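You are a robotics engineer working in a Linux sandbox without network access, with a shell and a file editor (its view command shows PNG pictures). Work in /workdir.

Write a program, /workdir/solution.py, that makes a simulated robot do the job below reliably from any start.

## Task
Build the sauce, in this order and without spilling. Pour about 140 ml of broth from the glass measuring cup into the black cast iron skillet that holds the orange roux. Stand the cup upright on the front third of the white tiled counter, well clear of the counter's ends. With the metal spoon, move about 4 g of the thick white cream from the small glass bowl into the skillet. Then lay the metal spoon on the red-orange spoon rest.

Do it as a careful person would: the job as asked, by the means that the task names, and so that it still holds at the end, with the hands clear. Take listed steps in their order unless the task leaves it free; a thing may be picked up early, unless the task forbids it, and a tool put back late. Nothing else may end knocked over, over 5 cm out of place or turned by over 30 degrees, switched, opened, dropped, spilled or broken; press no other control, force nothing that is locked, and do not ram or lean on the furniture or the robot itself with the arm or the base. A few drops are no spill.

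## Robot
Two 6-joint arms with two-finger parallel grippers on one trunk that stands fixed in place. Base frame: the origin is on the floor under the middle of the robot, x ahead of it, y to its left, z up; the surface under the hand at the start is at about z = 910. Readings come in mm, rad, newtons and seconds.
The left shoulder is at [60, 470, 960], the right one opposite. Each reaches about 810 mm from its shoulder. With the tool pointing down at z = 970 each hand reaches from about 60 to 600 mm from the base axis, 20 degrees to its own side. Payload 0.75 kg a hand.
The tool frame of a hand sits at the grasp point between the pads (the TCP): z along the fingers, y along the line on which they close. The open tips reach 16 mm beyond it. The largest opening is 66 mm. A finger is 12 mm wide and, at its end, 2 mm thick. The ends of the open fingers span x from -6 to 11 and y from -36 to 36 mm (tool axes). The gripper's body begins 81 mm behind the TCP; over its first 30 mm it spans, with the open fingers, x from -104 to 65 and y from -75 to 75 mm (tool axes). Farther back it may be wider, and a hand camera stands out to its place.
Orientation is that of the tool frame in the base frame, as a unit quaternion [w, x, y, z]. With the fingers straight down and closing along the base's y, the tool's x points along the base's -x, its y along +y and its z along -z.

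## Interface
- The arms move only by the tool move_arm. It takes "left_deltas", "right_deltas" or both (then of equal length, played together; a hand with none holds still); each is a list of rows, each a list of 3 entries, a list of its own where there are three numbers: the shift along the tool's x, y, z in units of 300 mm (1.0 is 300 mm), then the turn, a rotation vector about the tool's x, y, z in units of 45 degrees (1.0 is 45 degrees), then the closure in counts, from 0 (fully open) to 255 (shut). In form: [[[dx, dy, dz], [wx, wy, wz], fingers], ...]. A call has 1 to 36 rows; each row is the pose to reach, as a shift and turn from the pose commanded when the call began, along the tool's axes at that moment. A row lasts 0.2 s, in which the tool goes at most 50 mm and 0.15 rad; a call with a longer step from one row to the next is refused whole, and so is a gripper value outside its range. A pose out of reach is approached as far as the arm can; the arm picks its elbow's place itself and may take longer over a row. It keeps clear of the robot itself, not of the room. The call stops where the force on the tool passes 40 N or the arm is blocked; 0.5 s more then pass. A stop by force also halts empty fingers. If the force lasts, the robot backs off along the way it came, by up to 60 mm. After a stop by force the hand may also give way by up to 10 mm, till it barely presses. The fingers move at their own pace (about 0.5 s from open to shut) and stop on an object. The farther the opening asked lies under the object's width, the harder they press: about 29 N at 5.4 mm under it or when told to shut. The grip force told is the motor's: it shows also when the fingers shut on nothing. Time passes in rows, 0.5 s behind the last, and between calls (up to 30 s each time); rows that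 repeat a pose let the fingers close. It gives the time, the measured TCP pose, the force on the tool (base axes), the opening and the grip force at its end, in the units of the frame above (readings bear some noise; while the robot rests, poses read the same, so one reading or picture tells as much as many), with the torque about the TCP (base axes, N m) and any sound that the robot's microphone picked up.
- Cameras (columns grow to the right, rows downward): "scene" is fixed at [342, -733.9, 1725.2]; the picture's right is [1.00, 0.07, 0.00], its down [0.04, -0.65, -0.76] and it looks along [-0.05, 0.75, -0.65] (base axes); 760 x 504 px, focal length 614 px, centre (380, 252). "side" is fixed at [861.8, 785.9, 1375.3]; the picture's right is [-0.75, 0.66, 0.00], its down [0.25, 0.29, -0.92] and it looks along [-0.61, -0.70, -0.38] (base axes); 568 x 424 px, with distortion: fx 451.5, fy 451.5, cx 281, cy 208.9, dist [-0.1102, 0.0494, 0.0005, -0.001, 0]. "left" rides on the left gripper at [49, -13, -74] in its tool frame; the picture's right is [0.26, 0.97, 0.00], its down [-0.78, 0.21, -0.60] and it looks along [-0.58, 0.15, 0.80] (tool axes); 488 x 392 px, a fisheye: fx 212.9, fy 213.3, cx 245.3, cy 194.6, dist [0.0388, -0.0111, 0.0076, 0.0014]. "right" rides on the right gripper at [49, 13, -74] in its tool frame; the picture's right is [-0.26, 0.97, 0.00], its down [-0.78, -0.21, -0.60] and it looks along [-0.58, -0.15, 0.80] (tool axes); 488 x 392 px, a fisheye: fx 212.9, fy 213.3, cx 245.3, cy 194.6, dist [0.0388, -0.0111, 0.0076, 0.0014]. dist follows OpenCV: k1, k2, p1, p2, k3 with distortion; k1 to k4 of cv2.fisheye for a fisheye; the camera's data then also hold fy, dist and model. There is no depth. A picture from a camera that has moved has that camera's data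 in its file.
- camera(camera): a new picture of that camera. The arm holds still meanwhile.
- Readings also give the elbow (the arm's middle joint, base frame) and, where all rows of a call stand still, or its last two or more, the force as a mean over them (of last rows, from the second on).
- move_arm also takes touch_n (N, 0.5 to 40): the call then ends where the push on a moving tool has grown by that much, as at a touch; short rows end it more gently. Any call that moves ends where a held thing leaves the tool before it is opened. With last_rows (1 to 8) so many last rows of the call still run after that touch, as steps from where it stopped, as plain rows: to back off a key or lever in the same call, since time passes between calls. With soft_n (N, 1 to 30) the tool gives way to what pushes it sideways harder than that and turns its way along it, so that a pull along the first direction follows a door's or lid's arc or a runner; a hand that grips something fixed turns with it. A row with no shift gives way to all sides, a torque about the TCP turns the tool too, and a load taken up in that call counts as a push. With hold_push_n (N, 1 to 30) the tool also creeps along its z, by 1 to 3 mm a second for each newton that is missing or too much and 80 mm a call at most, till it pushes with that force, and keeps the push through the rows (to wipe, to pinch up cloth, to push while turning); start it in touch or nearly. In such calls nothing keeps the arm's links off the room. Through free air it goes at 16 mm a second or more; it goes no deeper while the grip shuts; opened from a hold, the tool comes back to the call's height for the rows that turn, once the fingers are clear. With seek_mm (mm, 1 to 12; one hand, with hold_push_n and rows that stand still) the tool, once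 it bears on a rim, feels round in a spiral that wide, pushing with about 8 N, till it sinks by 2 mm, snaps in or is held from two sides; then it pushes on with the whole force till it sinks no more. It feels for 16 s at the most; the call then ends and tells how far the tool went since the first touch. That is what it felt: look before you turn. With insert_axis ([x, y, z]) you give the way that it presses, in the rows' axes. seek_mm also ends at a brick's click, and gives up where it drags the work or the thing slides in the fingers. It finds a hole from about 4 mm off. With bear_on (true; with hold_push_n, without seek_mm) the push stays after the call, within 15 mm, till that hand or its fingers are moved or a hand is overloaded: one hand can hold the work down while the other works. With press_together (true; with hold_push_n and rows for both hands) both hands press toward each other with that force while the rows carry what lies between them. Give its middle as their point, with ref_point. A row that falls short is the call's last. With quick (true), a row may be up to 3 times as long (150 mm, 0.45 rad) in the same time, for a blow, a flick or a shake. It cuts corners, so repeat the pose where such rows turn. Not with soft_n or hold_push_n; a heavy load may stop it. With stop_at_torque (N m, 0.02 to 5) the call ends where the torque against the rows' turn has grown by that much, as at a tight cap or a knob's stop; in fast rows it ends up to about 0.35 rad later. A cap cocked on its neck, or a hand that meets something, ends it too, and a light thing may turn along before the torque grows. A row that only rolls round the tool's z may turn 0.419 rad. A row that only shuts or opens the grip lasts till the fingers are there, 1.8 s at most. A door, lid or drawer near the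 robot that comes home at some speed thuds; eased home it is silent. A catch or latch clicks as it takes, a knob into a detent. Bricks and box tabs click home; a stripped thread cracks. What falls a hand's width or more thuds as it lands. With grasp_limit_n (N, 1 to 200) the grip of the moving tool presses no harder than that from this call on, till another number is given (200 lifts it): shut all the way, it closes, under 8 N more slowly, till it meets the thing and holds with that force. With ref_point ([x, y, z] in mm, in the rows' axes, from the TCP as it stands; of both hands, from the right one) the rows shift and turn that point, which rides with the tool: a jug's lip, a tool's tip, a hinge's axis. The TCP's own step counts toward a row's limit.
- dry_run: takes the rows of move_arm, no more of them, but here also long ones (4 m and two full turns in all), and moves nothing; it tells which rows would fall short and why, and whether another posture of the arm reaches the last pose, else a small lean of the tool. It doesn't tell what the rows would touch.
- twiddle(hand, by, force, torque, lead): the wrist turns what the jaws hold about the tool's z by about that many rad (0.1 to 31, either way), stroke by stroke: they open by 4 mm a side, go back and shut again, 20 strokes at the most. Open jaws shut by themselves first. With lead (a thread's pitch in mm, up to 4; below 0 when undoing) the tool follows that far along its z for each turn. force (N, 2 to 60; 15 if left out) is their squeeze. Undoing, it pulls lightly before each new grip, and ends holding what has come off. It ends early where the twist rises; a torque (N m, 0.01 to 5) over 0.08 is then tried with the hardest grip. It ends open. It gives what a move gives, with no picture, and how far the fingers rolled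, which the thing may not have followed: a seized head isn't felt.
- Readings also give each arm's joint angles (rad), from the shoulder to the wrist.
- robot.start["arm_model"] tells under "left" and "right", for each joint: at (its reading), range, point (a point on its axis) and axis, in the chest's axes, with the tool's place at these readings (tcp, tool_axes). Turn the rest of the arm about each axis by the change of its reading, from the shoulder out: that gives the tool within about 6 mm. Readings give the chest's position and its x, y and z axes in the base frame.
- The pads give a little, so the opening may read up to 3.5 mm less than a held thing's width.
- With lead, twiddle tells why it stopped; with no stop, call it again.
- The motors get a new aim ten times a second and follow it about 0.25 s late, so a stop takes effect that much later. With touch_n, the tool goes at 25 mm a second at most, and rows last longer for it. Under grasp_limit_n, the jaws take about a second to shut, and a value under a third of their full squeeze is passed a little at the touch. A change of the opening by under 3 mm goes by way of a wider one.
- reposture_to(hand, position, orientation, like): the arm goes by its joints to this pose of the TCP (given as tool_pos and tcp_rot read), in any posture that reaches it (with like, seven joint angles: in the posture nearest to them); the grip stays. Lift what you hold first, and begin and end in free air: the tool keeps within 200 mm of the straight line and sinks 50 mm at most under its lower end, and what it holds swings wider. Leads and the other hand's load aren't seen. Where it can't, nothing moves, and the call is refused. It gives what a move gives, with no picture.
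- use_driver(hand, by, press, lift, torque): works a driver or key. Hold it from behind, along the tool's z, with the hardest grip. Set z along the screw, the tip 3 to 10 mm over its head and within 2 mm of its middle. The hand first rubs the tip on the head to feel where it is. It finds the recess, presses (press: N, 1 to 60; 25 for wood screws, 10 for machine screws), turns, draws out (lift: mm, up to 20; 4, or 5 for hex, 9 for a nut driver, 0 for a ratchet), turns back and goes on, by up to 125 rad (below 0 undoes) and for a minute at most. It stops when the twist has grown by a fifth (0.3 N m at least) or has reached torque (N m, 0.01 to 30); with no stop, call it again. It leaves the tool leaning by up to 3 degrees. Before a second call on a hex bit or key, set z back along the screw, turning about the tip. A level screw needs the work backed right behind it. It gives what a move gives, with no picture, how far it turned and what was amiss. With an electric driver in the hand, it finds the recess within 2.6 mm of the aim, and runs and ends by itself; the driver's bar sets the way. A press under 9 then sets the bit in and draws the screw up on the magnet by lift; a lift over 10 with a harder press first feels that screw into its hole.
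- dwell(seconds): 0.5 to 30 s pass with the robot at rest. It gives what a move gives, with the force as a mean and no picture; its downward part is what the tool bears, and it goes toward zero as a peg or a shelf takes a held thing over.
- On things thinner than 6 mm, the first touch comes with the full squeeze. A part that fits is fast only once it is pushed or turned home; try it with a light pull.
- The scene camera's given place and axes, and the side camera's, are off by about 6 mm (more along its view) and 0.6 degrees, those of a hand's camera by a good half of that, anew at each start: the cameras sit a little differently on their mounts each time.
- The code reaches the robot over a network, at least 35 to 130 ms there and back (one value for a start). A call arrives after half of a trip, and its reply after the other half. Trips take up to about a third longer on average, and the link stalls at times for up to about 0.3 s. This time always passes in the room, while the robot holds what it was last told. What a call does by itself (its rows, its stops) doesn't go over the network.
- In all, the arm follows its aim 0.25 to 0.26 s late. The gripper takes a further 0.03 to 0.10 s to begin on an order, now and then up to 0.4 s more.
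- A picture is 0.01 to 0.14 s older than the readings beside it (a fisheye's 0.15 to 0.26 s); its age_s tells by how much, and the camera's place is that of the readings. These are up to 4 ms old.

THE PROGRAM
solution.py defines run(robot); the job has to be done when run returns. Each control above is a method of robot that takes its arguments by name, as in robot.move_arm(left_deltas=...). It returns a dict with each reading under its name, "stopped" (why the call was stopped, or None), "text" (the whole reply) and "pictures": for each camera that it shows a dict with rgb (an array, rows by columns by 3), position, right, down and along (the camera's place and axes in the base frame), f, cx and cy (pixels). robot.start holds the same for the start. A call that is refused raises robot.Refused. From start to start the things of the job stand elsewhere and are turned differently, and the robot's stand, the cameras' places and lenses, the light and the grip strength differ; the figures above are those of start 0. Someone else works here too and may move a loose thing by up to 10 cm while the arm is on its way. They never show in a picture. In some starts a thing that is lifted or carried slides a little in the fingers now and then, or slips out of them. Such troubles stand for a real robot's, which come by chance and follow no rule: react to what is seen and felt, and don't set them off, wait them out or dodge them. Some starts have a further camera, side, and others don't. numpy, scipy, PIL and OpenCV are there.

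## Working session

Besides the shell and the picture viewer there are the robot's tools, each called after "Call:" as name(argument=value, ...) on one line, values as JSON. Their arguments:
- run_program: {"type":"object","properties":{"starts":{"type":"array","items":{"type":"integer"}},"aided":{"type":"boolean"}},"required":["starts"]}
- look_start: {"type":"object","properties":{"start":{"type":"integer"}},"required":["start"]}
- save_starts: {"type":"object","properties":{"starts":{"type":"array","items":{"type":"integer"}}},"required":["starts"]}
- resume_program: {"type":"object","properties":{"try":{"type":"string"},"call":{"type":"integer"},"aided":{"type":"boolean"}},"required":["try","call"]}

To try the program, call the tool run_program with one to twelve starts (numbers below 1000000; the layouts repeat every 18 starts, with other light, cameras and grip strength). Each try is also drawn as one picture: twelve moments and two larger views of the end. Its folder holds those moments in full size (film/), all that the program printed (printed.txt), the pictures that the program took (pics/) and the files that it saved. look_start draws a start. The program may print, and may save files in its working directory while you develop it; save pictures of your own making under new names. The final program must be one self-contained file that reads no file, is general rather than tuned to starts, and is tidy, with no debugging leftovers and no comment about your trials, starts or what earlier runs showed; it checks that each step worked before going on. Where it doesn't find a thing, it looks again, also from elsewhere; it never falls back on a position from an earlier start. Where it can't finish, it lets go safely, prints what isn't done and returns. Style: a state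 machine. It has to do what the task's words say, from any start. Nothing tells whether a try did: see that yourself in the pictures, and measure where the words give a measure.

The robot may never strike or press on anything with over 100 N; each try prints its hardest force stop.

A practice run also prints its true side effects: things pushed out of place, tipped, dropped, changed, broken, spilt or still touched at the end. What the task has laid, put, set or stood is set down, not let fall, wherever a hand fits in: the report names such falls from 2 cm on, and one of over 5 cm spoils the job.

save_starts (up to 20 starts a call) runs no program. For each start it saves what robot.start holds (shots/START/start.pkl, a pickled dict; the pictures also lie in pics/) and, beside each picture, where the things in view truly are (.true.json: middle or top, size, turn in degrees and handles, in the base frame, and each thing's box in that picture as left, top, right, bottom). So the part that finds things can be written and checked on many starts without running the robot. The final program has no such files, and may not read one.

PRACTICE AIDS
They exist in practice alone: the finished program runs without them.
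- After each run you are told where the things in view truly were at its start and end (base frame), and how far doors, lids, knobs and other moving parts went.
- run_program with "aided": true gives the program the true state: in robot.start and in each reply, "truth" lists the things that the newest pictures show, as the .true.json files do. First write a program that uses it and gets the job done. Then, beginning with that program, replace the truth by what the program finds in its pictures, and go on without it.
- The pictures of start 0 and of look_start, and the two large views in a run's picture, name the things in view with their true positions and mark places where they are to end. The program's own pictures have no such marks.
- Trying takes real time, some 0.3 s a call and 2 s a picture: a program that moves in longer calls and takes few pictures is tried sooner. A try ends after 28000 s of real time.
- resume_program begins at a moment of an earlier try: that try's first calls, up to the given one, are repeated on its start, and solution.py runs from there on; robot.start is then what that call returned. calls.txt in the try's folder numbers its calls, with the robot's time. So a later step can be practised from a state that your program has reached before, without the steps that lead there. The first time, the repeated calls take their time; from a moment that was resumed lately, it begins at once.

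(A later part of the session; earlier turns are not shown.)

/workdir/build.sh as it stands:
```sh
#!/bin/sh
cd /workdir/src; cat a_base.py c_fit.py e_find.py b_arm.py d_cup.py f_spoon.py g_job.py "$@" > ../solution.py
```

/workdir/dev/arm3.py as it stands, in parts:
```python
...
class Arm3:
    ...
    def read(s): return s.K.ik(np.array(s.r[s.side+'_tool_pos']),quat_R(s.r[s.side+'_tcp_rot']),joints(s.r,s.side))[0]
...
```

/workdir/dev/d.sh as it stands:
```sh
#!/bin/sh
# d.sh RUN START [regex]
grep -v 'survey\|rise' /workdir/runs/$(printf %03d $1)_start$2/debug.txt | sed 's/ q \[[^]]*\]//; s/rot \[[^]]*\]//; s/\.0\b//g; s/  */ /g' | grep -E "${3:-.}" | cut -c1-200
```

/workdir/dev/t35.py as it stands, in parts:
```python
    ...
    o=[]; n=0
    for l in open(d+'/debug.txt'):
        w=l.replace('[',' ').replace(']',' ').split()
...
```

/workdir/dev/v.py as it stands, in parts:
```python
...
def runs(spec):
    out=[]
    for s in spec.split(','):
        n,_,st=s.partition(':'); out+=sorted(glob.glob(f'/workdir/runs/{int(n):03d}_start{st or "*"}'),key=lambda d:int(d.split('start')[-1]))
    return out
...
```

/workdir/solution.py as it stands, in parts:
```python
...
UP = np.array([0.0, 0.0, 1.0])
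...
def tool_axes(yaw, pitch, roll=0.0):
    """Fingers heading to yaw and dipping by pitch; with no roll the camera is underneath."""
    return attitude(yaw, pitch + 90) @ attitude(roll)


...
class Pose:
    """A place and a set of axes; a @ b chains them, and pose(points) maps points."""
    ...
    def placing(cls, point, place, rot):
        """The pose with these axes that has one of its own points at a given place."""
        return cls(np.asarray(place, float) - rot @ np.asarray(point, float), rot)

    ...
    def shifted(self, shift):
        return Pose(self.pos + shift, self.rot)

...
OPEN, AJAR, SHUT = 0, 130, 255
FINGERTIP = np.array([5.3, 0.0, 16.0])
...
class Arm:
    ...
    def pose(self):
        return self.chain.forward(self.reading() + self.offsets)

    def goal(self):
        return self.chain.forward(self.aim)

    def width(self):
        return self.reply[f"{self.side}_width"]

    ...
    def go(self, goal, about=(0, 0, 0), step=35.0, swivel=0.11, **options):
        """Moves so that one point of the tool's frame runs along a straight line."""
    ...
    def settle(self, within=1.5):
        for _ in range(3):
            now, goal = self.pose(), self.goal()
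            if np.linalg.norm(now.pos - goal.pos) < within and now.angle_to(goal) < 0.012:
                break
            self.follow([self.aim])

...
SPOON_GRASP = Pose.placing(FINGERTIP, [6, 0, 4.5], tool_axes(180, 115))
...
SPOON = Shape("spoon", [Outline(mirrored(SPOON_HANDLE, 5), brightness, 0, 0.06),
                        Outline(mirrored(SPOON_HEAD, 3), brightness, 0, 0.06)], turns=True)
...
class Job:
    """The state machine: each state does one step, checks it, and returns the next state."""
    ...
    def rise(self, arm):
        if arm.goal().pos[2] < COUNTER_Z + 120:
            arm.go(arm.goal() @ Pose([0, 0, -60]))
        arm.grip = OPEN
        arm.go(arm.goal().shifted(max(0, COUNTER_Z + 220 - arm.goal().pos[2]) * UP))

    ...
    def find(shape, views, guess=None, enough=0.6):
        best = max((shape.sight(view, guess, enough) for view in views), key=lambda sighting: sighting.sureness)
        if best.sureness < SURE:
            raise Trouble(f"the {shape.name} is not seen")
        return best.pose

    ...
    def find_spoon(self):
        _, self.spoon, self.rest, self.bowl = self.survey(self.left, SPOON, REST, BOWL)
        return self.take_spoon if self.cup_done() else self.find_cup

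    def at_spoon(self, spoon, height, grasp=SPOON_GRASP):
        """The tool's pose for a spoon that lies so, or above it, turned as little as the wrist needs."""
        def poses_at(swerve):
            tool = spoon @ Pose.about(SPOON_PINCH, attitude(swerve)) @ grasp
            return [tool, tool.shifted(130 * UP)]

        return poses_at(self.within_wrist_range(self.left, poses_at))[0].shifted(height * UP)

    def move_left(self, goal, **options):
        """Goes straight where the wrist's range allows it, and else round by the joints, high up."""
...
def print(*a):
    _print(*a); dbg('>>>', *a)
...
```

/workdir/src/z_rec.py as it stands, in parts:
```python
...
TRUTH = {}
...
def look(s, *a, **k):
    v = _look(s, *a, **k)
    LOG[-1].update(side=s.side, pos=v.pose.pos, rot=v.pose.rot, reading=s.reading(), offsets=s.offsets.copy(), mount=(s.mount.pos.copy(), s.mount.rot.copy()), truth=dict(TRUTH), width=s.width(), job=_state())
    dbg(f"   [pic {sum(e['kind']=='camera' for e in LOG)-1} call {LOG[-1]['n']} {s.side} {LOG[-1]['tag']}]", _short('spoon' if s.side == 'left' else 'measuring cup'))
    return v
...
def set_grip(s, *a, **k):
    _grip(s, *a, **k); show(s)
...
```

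View /workdir/dev/m1.png

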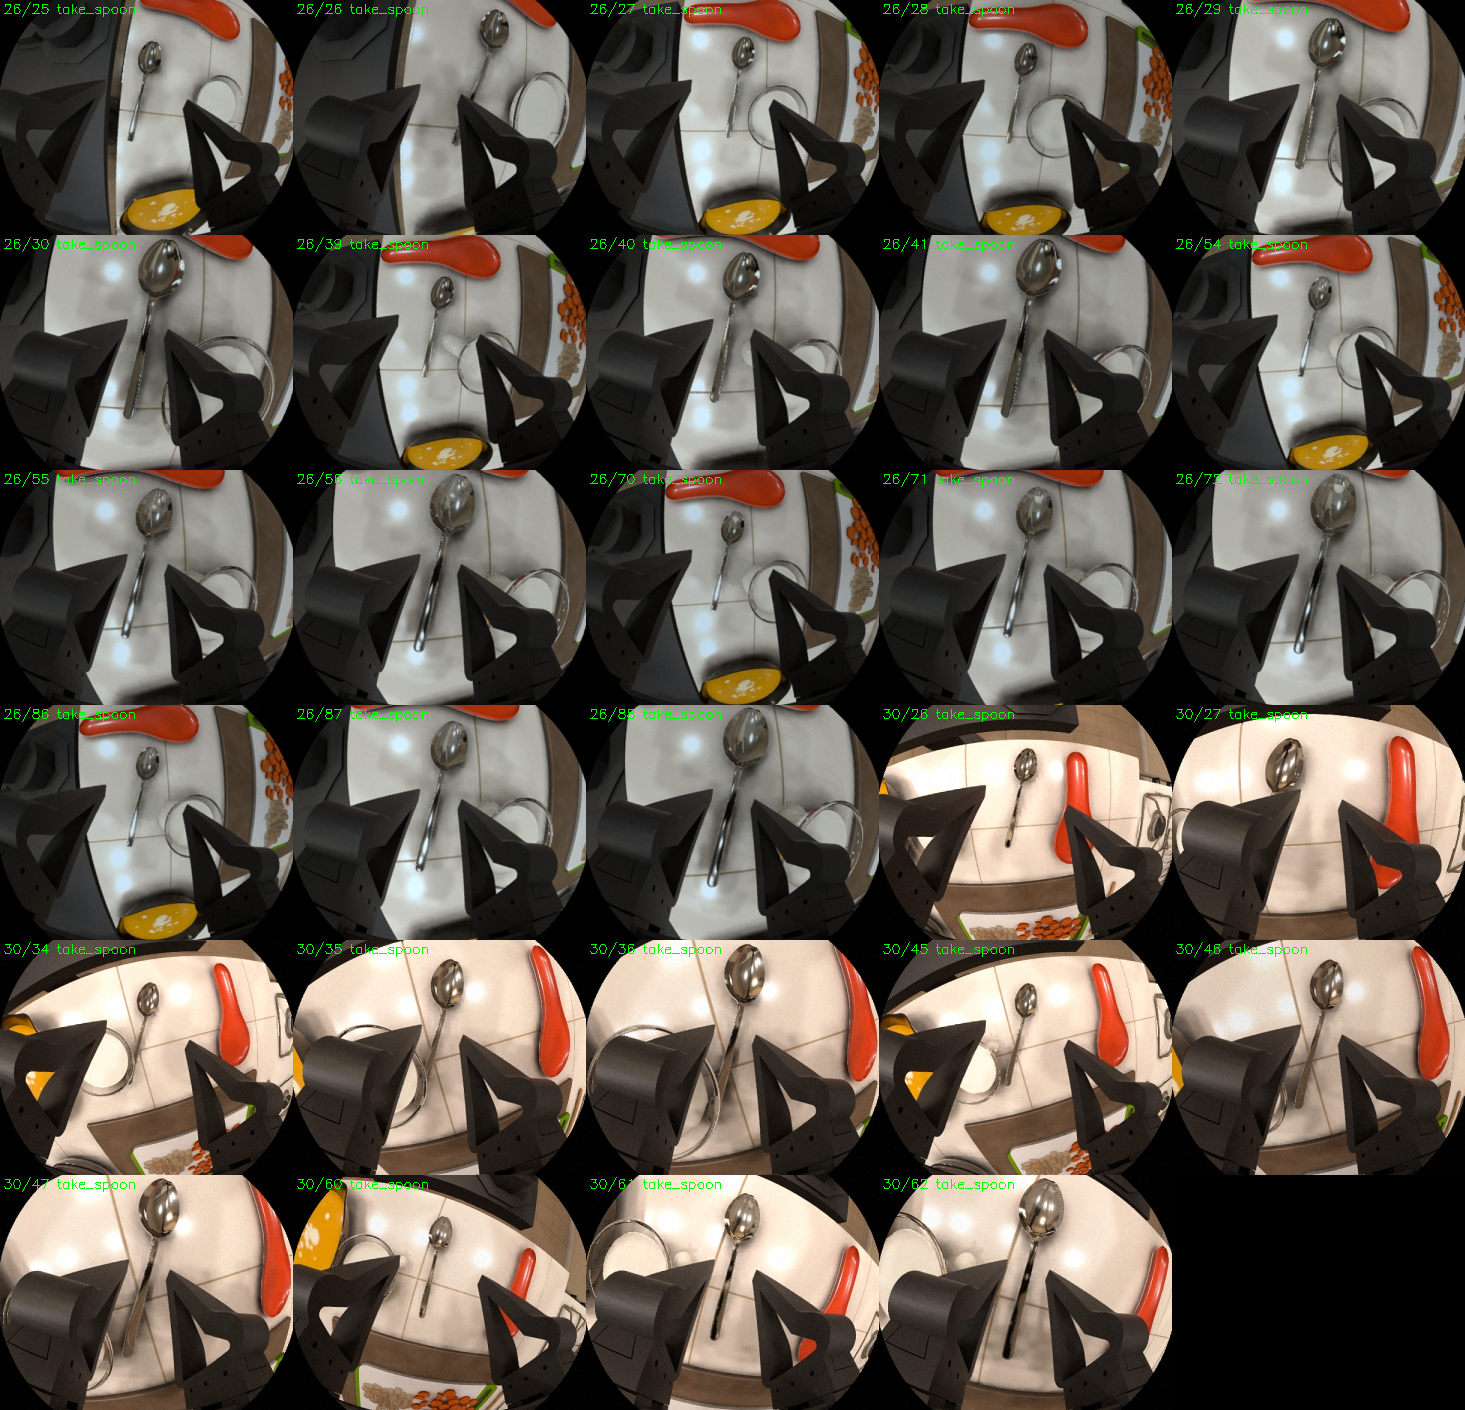

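```bash
cd /workdir; cat > dev/t37.py <<'E'
from v import *
for d in runs(sys.argv[1]):
    s=open(d+'/debug.txt').read().split('\n'); o=[]
    for i,l in enumerate(s):
        if l.startswith('spoon '):
            w=l.replace('[',' ').replace(']',' ').split()
            o.append(f"{w[2]}/{float(w[4]):.0f}/{float(w[6]):.0f}")
        if 'take_spoon.watch' in l: o.append('|')
    print(d[-11:],' '.join(o)[:330])
E
cd dev; python t37.py 31,35,36; grep -h "SPOON_GRASP =" ../runs/031_start1/solution.py ../runs/035_start10/solution.py ../runs/036_start10/solution.py
```

```text
/031_start1 | 5.9/0/-0 5.9/0/-0 5.9/0/-1 5.9/0/-1 5.9/1/-1 5.6/-0/-0 5.6/-0/-0 5.6/-1/-0
/031_start3 
/031_start5 | 5.8/0/-0 5.8/1/-1 5.8/1/-1 6.0/1/-1 5.8/1/-0 5.8/0/-0 5.8/0/-0 5.8/0/-0 5.8/-0/0 5.8/0/-0 5.8/0/1 5.8/0/0 5.8/0/0 5.8/0/-0 5.8/-0/0 5.8/-0/0
/031_start9 
031_start12 | 5.6/3/3 5.6/4/2 5.6/4/2 5.6/4/3 5.6/4/2 5.6/5/3 5.6/5/4 5.6/5/4 5.6/5/4 5.6/5/4 5.6/5/4 5.6/5/3
031_start16 | 5.8/0/0 5.8/0/-0 5.8/1/-0 5.8/0/0 5.8/0/1 5.8/0/1 5.8/0/1 5.8/0/4 5.8/0/4 5.8/0/4 5.4/-0/12 5.4/-0/11
/035_start6 | 5.9/0/0 5.9/0/-0 5.9/0/-1 5.9/-0/-0 5.9/-0/-0 5.9/0/-0 5.6/0/-0 5.6/0/-0 5.6/0/0 5.9/0/0 5.9/1/-0 5.6/0/-0 5.6/0/0 5.6/0/-0
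035_start10 | 5.9/1/0 5.6/-0/8 5.6/-0/8 5.6/-0/8 5.6/0/10 5.3/-0/14 5.3/-0/14 5.3/0/13 5.3/-0/14 | 3.6/1/2 3.6/1/2 3.6/2/2 3.6/2/2 3.6/1/3 3.6/2/3 3.6/2/2 3.6/2/3 3.6/1/3 3.6/2/3 3.9/2/3 3.6/2/2 3.6/2/3 3.6/2/3
035_start11 
035_start13 | 5.8/0/-1 5.8/0/-1 5.8/0/-1 5.9/1/-1 5.8/1/-1 5.8/0/-1 5.8/0/-1 5.8/0/-1 5.8/0/-1 5.8/0/-1 5.8/0/-1 5.9/0/-0 5.8/-0/-0 5.8/0/-0 5.8/-0/1 5.8/0/0 5.8/1/-1 5.8/-0/-0 5.8/-0/0 5.8/-0/-0
035_start14 | 5.8/-1/0 5.3/-0/4 5.4/-0/4 5.3/-1/4 5.3/-1/3 5.3/-1/3 5.3/-0/3 5.3/-1/3 5.4/-0/3 5.4/-1/6 5.4/-1/5 5.4/-1/5 4.4/-0/15 | 3.4/1/-2 3.4/0/-1 2.9/1/-0
035_start15 | 6.1/-1/0 6.1/-0/-0 6.1/-0/-1 6.1/-1/-0 6.1/-1/-0 6.1/-1/0 6.1/-1/0 6.1/-1/1 5.8/-1/1 5.8/-1/1 5.8/-1/2 6.1/-0/2 5.8/-1/3 5.8/-0/2 5.8/0/2 5.8/-1/2 5.8/-1/3 5.8/-1/2
035_start17 | 5.7/0/-1 5.7/0/-1 5.7/1/-1 5.7/1/-0 5.7/1/-0 5.7/1/-0 5.7/1/0 5.9/1/-0 5.9/1/-0 5.9/1/-1
035_start18 | 5.9/-0/-0 5.9/-0/-0 5.9/0/-1 5.2/1/9 5.2/1/10 5.5/1/9 4.8/2/10 4.8/2/10 4.8/2/11 4.8/2/11
035_start20 
035_start22 | 6.1/1/-0 5.5/1/3 5.5/1/3 5.5/1/4 5.5/1/6 5.5/-0/8 5.5/-0/8 5.5/0/8 5.5/-0/8 | 5.8/1/-0 5.8/1/-0 5.5/0/3 5.5/0/7 5.2/-1/11 | 5.8/-1/1 5.8/-0/3 5.8/0/3 5.8/0/3 5.8/0/4 5.8/0/3 5.8/0/4 5.8/0/4 5.8/0/4 5.8/0/4 5.5/0/8 5.5/0/8 5.5/0/9 5.5/0/8 5.5/-0/8 | 5.8/1/0 5.8/1/0
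035_start25 | 5.6/0/-0 5.6/0/-1 5.2/-0/0 5.6/-0/1 5.2/-0/1 5.6/-0/1 5.6/-0/1 5.6/-0/1 5.6/-1/4 4.8/-2/4 4.8/-2/5 4.4/-1/7
035_start27 | 5.8/-0/-0 5.8/-0/-0 5.4/0/4 5.4/0/4 5.4/0/4 5.4/-0/4 5.4/0/4 5.4/-0/4 5.4/-0/4 5.4/-0/4
036_start10 | 4.2/-5/-2 3.6/1/-19 | 4.5/-3/-0 4.2/-1/-2 3.9/-1/-2 4.2/-1/-2 4.2/-1/-2 4.2/-1/-3 4.2/-1/-3 4.2/-0/-3 4.2/-1/-2 4.2/-0/-4 4.2/-1/-4 4.2/-1/-4
036_start14 | 5.3/-0/-0 3.7/2/0 3.7/2/-1 3.9/2/-1 3.9/2/-1 3.9/2/-1 3.9/2/-2 4.1/2/-2 4.1/2/-2 3.9/2/-3 3.9/2/-3 3.9/2/-3
036_start19 | 5.5/0/0 5.5/0/-1 5.5/0/1 5.5/1/0 5.5/1/1 5.7/1/1 5.7/1/1 5.7/1/1 5.7/2/-0 5.7/1/0 5.7/1/1 5.7/1/0
036_start21 
036_start22 | 3.8/-2/-1 3.8/-2/-1 3.8/-2/-1 3.8/-2/-1 3.8/-2/-1 3.8/-2/-2 3.8/-2/-2 3.8/-2/-2 3.8/-2/-2 3.8/-2/-2
036_start23 | 4.3/-3/-2 4.3/-4/-0 4.3/-4/-1 4.3/-5/-0 4.3/-5/1 4.3/-5/0 4.3/-5/-0 4.3/-6/-0 4.3/-7/-1 4.1/-7/-0
036_start26 | 4.3/-6/-1 4.3/-6/-1 | 4.3/-6/5 4.3/-7/-2 4.3/-7/-3 4.2/-8/-2 4.3/-7/-2 4.3/-7/-2 | 5.5/-0/0 5.5/-0/0 5.5/-0/-0 5.5/-0/-0 5.5/0/-0 5.5/-0/-0 5.5/0/-0 | 5.3/-1/0 5.3/-1/0 5.3/-0/-0 5.3/-1/0 5.5/-0/-0 5.3/-1/0 5.3/-0/-0 | 4.3/3/0 4.1/1/-2 4.1/1/-2 4.1/1/-2 4.1/1/-2 4.1/1/-2 4.1/1/-3
036_start30 | 5.7/3/5 5.7/4/4 | 5.5/4/7 5.7/5/6 5.7/6/5 5.5/6/4 5.5/7/1 1.3/8/6 | 5.2/0/1 5.2/0/1 5.2/1/0 5.2/1/0 5.2/1/0 5.2/1/0 5.2/2/-0 5.5/2/0 5.5/2/-0 5.2/1/1 4.4/-1/5 4.4/-1/5
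SPOON_GRASP = Pose.placing(FINGERTIP, [6, 0, 7.5], tool_axes(180, 115))
SPOON_GRASP = Pose.placing(FINGERTIP, [6, 0, 7.5], tool_axes(180, 115))
SPOON_GRASP = Pose.placing(FINGERTIP, [6, 0, 4.5], tool_axes(180, 115))
```

```bash
cd /workdir; dev/d.sh 36 10 'take_spoon|scoop' | sed -n 1,24p; dev/d.sh 36 14 'take_spoon|scoop' | sed -n 8,22p;  cd dev; python v.py 36:10,36:14,36:19,35:10 'l:take_spoon.watch|l:scoop.watch_bowl' 6 0.9 130 0 360 330 >/dev/null
```

```text
 #66 t=106.8 w4 l take_spoon.move_left aim [ 314.2 63.7 1110.6] err [-1.1 -2.3 -4.3] F [4.6, -5.6, 6.1] w 66.1 ([370, 313, 919], 169, 0, 910)
 #67 t=110.8 w6 l take_spoon.move_left aim [ 374.3 311.3 1070. ] err [-0.1 0.6 1.8] F [-13.6, 5.3, -7.2] w 66.1 ([370, 313, 919], 169, 0, 910)
 #68 t=112 w2 l take_spoon.move_left aim [ 374.3 311.3 1056.9] err [ 0.1 -1.4 0.8] F [1.9, -2, 6] w 66.1 ([370, 313, 919], 169, 0, 910)
 [pic 26 call 69 left take_spoon] ([370, 313, 919], 169, 0, 910)
 #70 t=113.7 w2 l take_spoon.move_left aim [374.8 313.2 971.8] err [ 0.4 -0.2 1.6] F [1.7, -1.8, 6.3] w 31.9 ([370, 313, 919], 169, 0, 910)
 [pic 27 call 71 left take_spoon] ([370, 313, 919], 169, 0, 910)
 #72 t=115 w1 l take_spoon.move_left aim [374.5 312.6 942.8] err [-0.4 0.1 1.1] F [3, -1.9, 5.8] w 31.9 ([370, 313, 919], 169, 0, 910)
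 [pic 28 call 73 left take_spoon] ([370, 313, 919], 169, 0, 910)
 #74 t=117.6 w3 l take_spoon aim [374.5 312.7 926.7] err [ 1.2 -0.1 0.8] F [2.9, -1.1, 5.7] w 31.9 ([370, 313, 919], 169, 0, 910)
 #75 t=118.6 w2 l take_spoon aim [374.5 312.7 926.7] err [ 1.2 -0.1 0.5] F [17.3, -6.2, 5.5] w 31.9 ([370, 313, 919], 169, 0, 910)
 #76 t=119.6 w4 l take_spoon aim [374.5 312.7 926.7] err [-0.9 0.1 0.8] F [-2, 1.6, 3.5] w 31.9 ([370, 313, 919], 169, 0, 910)
 #77 t=121.2 w2 l take_spoon aim [374.5 312.7 926.7] err [-2.2 -1.1 0.7] F [-5.1, 0.9, 3.1] w 4.2 ([370, 313, 919], 166, 11, 907)
 #78 t=122.5 w2 l take_spoon aim [374.5 312.7 944.7] err [-2.5 -0.1 -6.2] F [-1.5, -1.2, -9.5] w 4.2 ([369, 314, 930], 166, 11, 917)
 [pic 29 call 79 left take_spoon.watch_spoon] ([369, 314, 930], 166, 11, 917)
 #80 t=124.6 w3 l take_spoon aim [ 374.5 312.7 1044.7] err [ 0.7 0.4 -2.3] F [-0.8, -1, -8.5] w 4.2 ([373, 314, 1042], 167, 44, 969)
 #81 t=125.8 w2 l scoop.watch_bowl.move_left aim [ 374.5 312.7 1070. ] err [ 0. 0.2 -1.5] F [-0.5, 0.6, -8.7] w 3.6 ([372, 313, 1068], 167, 44, 995)
 #82 t=131 w11 l scoop.watch_bowl.move_left aim [ 338. 188.6 1070. ] err [0.4 0.7 3.5] F [8.7, -10.2, 3.5] w 3.6 ([339, 187, 1072], -6, 55, 989)
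 #83 t=132.2 w2 l scoop.watch_bowl.move_left aim [ 338.1 188.6 1055. ] err [-0.4 -1. 1.4] F [2.4, -4.2, 6.4] w 3.6 ([338, 186, 1055], -8, 56, 972)
 [pic 30 call 84 left scoop.watch_bowl.watch_spoon] ([338, 186, 1055], -8, 56, 972)
>>> scoop: the bowl of cream is not seen
 #106 t=169.6 w8 l take_spoon.move_left aim [ 360. 330. 1150.] err [ 1.2 0.2 -0.5] F [11.5, -4.3, 7.1] w 65.8 ([368, 312, 919], 138, 4, 909)
 #107 t=173.4 w6 l take_spoon.move_left aim [ 371.5 308.6 1070. ] err [-0.8 -1.8 0.9] F [-13.1, 8.2, -7.3] w 65.8 ([368, 312, 919], 138, 4, 909)
 #108 t=174.7 w2 l take_spoon.move_left aim [ 371.5 308.6 1057.2] err [-0.5 -2. 0.1] F [3.1, -2, 6.6] w 65.8 ([368, 312, 919], 138, 4, 909)
 [pic 37 call 109 left take_spoon] ([368, 312, 919], 138, 4, 909)
 #101 t=160.1 w3 l take_spoon.move_left aim [438.2 362. 942.3] err [-0.1 -1.9 0.9] F [2.2, 0.4, 7.1] w 32 ([443, 355, 919], -23, 0, 910)
 #102 t=161.1 w8 l take_spoon aim [438.2 362. 942.3] err [ 0.3 -1.2 0.8] F [0.7, -1.4, 5.7] w 32 ([443, 355, 919], -23, 0, 910)
 [pic 37 call 103 left take_spoon] ([443, 355, 919], -23, 0, 910)
 #104 t=162.9 w2 l take_spoon aim [438. 361.2 926.1] err [1.2 1.3 1. ] F [1.5, 0.4, 7.1] w 32 ([443, 355, 919], -23, 0, 910)
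 #105 t=163.8 w1 l take_spoon aim [438. 361.2 926.1] err [-0.8 -0. -0.4] F [0.8, -0.4, 7.2] w 32.1 ([443, 355, 919], -23, 0, 910)
 #106 t=165.4 w2 l take_spoon aim [438. 361.2 926.1] err [-0.7 0.1 -0.5] F [2.7, 0.3, 6.8] w 5.3 ([443, 355, 919], -23, 1, 910)
 #107 t=166.8 w3 l take_spoon aim [438. 361.2 944.1] err [-1.8 1.5 -5.2] F [1.9, 0.8, -10.6] w 5.3 ([442, 356, 932], -23, 1, 922)
 [pic 38 call 108 left take_spoon.watch_spoon] ([442, 356, 932], -23, 1, 922)
 #109 t=168.8 w4 l take_spoon aim [ 438. 361.2 1044.1] err [-0.2 -0.2 -0.8] F [0.6, -2.1, -9.8] w 3.9 ([442, 355, 1037], -22, 7, 1025)
 #110 t=170 w4 l scoop.watch_bowl.move_left aim [ 438. 361.2 1070. ] err [-0. 0.8 -2.5] F [2, -0.1, -9.1] w 3.9 ([442, 355, 1061], -22, 7, 1049)
 #112 t=179.2 w4 l scoop.watch_bowl.move_left aim [ 334.3 237.3 1070. ] err [0.7 0.8 4. ] F [-0.5, -0.8, 1.6] w 3.7 ([337, 233, 1067], -11, 15, 1036)
 #113 t=180.4 w2 l scoop.watch_bowl.move_left aim [ 334.3 237.3 1052.9] err [-0.4 -0.2 2.2] F [0.2, -1.7, 6.6] w 3.7 ([336, 232, 1048], -11, 15, 1016)
 [pic 39 call 114 left scoop.watch_bowl.watch_spoon] ([336, 232, 1048], -11, 15, 1016)
 #115 t=182.1 w3 l scoop.watch_bowl aim [ 360.9 230.3 1041.9] err [-1.1 -0.1 -0.3] F [-11.8, 8, -8.9] w 3.7 ([361, 225, 1035], -12, 25, 985)
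 #116 t=183.5 w2 l scoop.watch_bowl aim [ 365. 229.4 1005.6] err [-1.3 -0.4 1.7] F [1.2, -1.4, 6.3] w 3.7 ([364, 224, 1000], -12, 30, 944)
```

```bash
cd /workdir; cat > src/x7.py <<'E'


def _run(robot):
    global SPOON_GRASP
    job = Job(robot); arm = job.left
    job.park = lambda a: None
    job.find_spoon()
    plan = [(3.0, 6, 115), (3.0, 14, 115), (6.5, 6, 115), (3.0, 6, 125)]
    k = int(abs(robot.start['left_force'][0]) * 10 + abs(robot.start['right_force'][1]) * 10) % 4
    for depth, x, slant in plan[k:] + plan[:k]:
        G = Pose.placing(FINGERTIP, [x, 0, depth + (0.8 if slant > 120 else 0)], tool_axes(180, slant))
        try:
            for h in (130, 45, 45, 16):
                arm.grip = AJAR
                job.move_left(job.at_spoon(job.spoon, h, G))
                job.spoon = job.find(SPOON, [arm.look()], job.spoon)
            arm.go(job.at_spoon(job.spoon, 0, G), step=8); arm.settle(1.2); arm.set_grip(SHUT, 4)
            base = arm.goal(); o = []
            def note():
                t = TRUTH['spoon']; o.append(f"{arm.width()}/{t['tilt']}/{t['centre'][2] - arm.pose().pos[2]:.0f}")
            note()
            arm.go(base.shifted(100 * UP)); note()
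            for i in range(12):
                arm.go(base.shifted([0, -70 * (i % 2), 100]), step=10, hold=3); note()
                if TRUTH['spoon']['tilt'] > 22 or arm.width() < 1: break
            print('RES', depth, x, slant, ' '.join(o))
            arm.go(base.shifted(22 * UP)); arm.go(base.shifted(-1 * UP), step=8, learn=False)
            arm.set_grip(185); arm.go(arm.goal().shifted(30 * UP), step=15)
        except Trouble as t:
            print('T', depth, x, slant, t, ' '.join(o)); arm.set_grip(OPEN); job.rise(arm)
            try: job.find_spoon()
            except Trouble: break
E
./build.sh z_rec.py x7.py; python -c "import ast;ast.parse(open('solution.py').read())"
```

```text
(no output)
```

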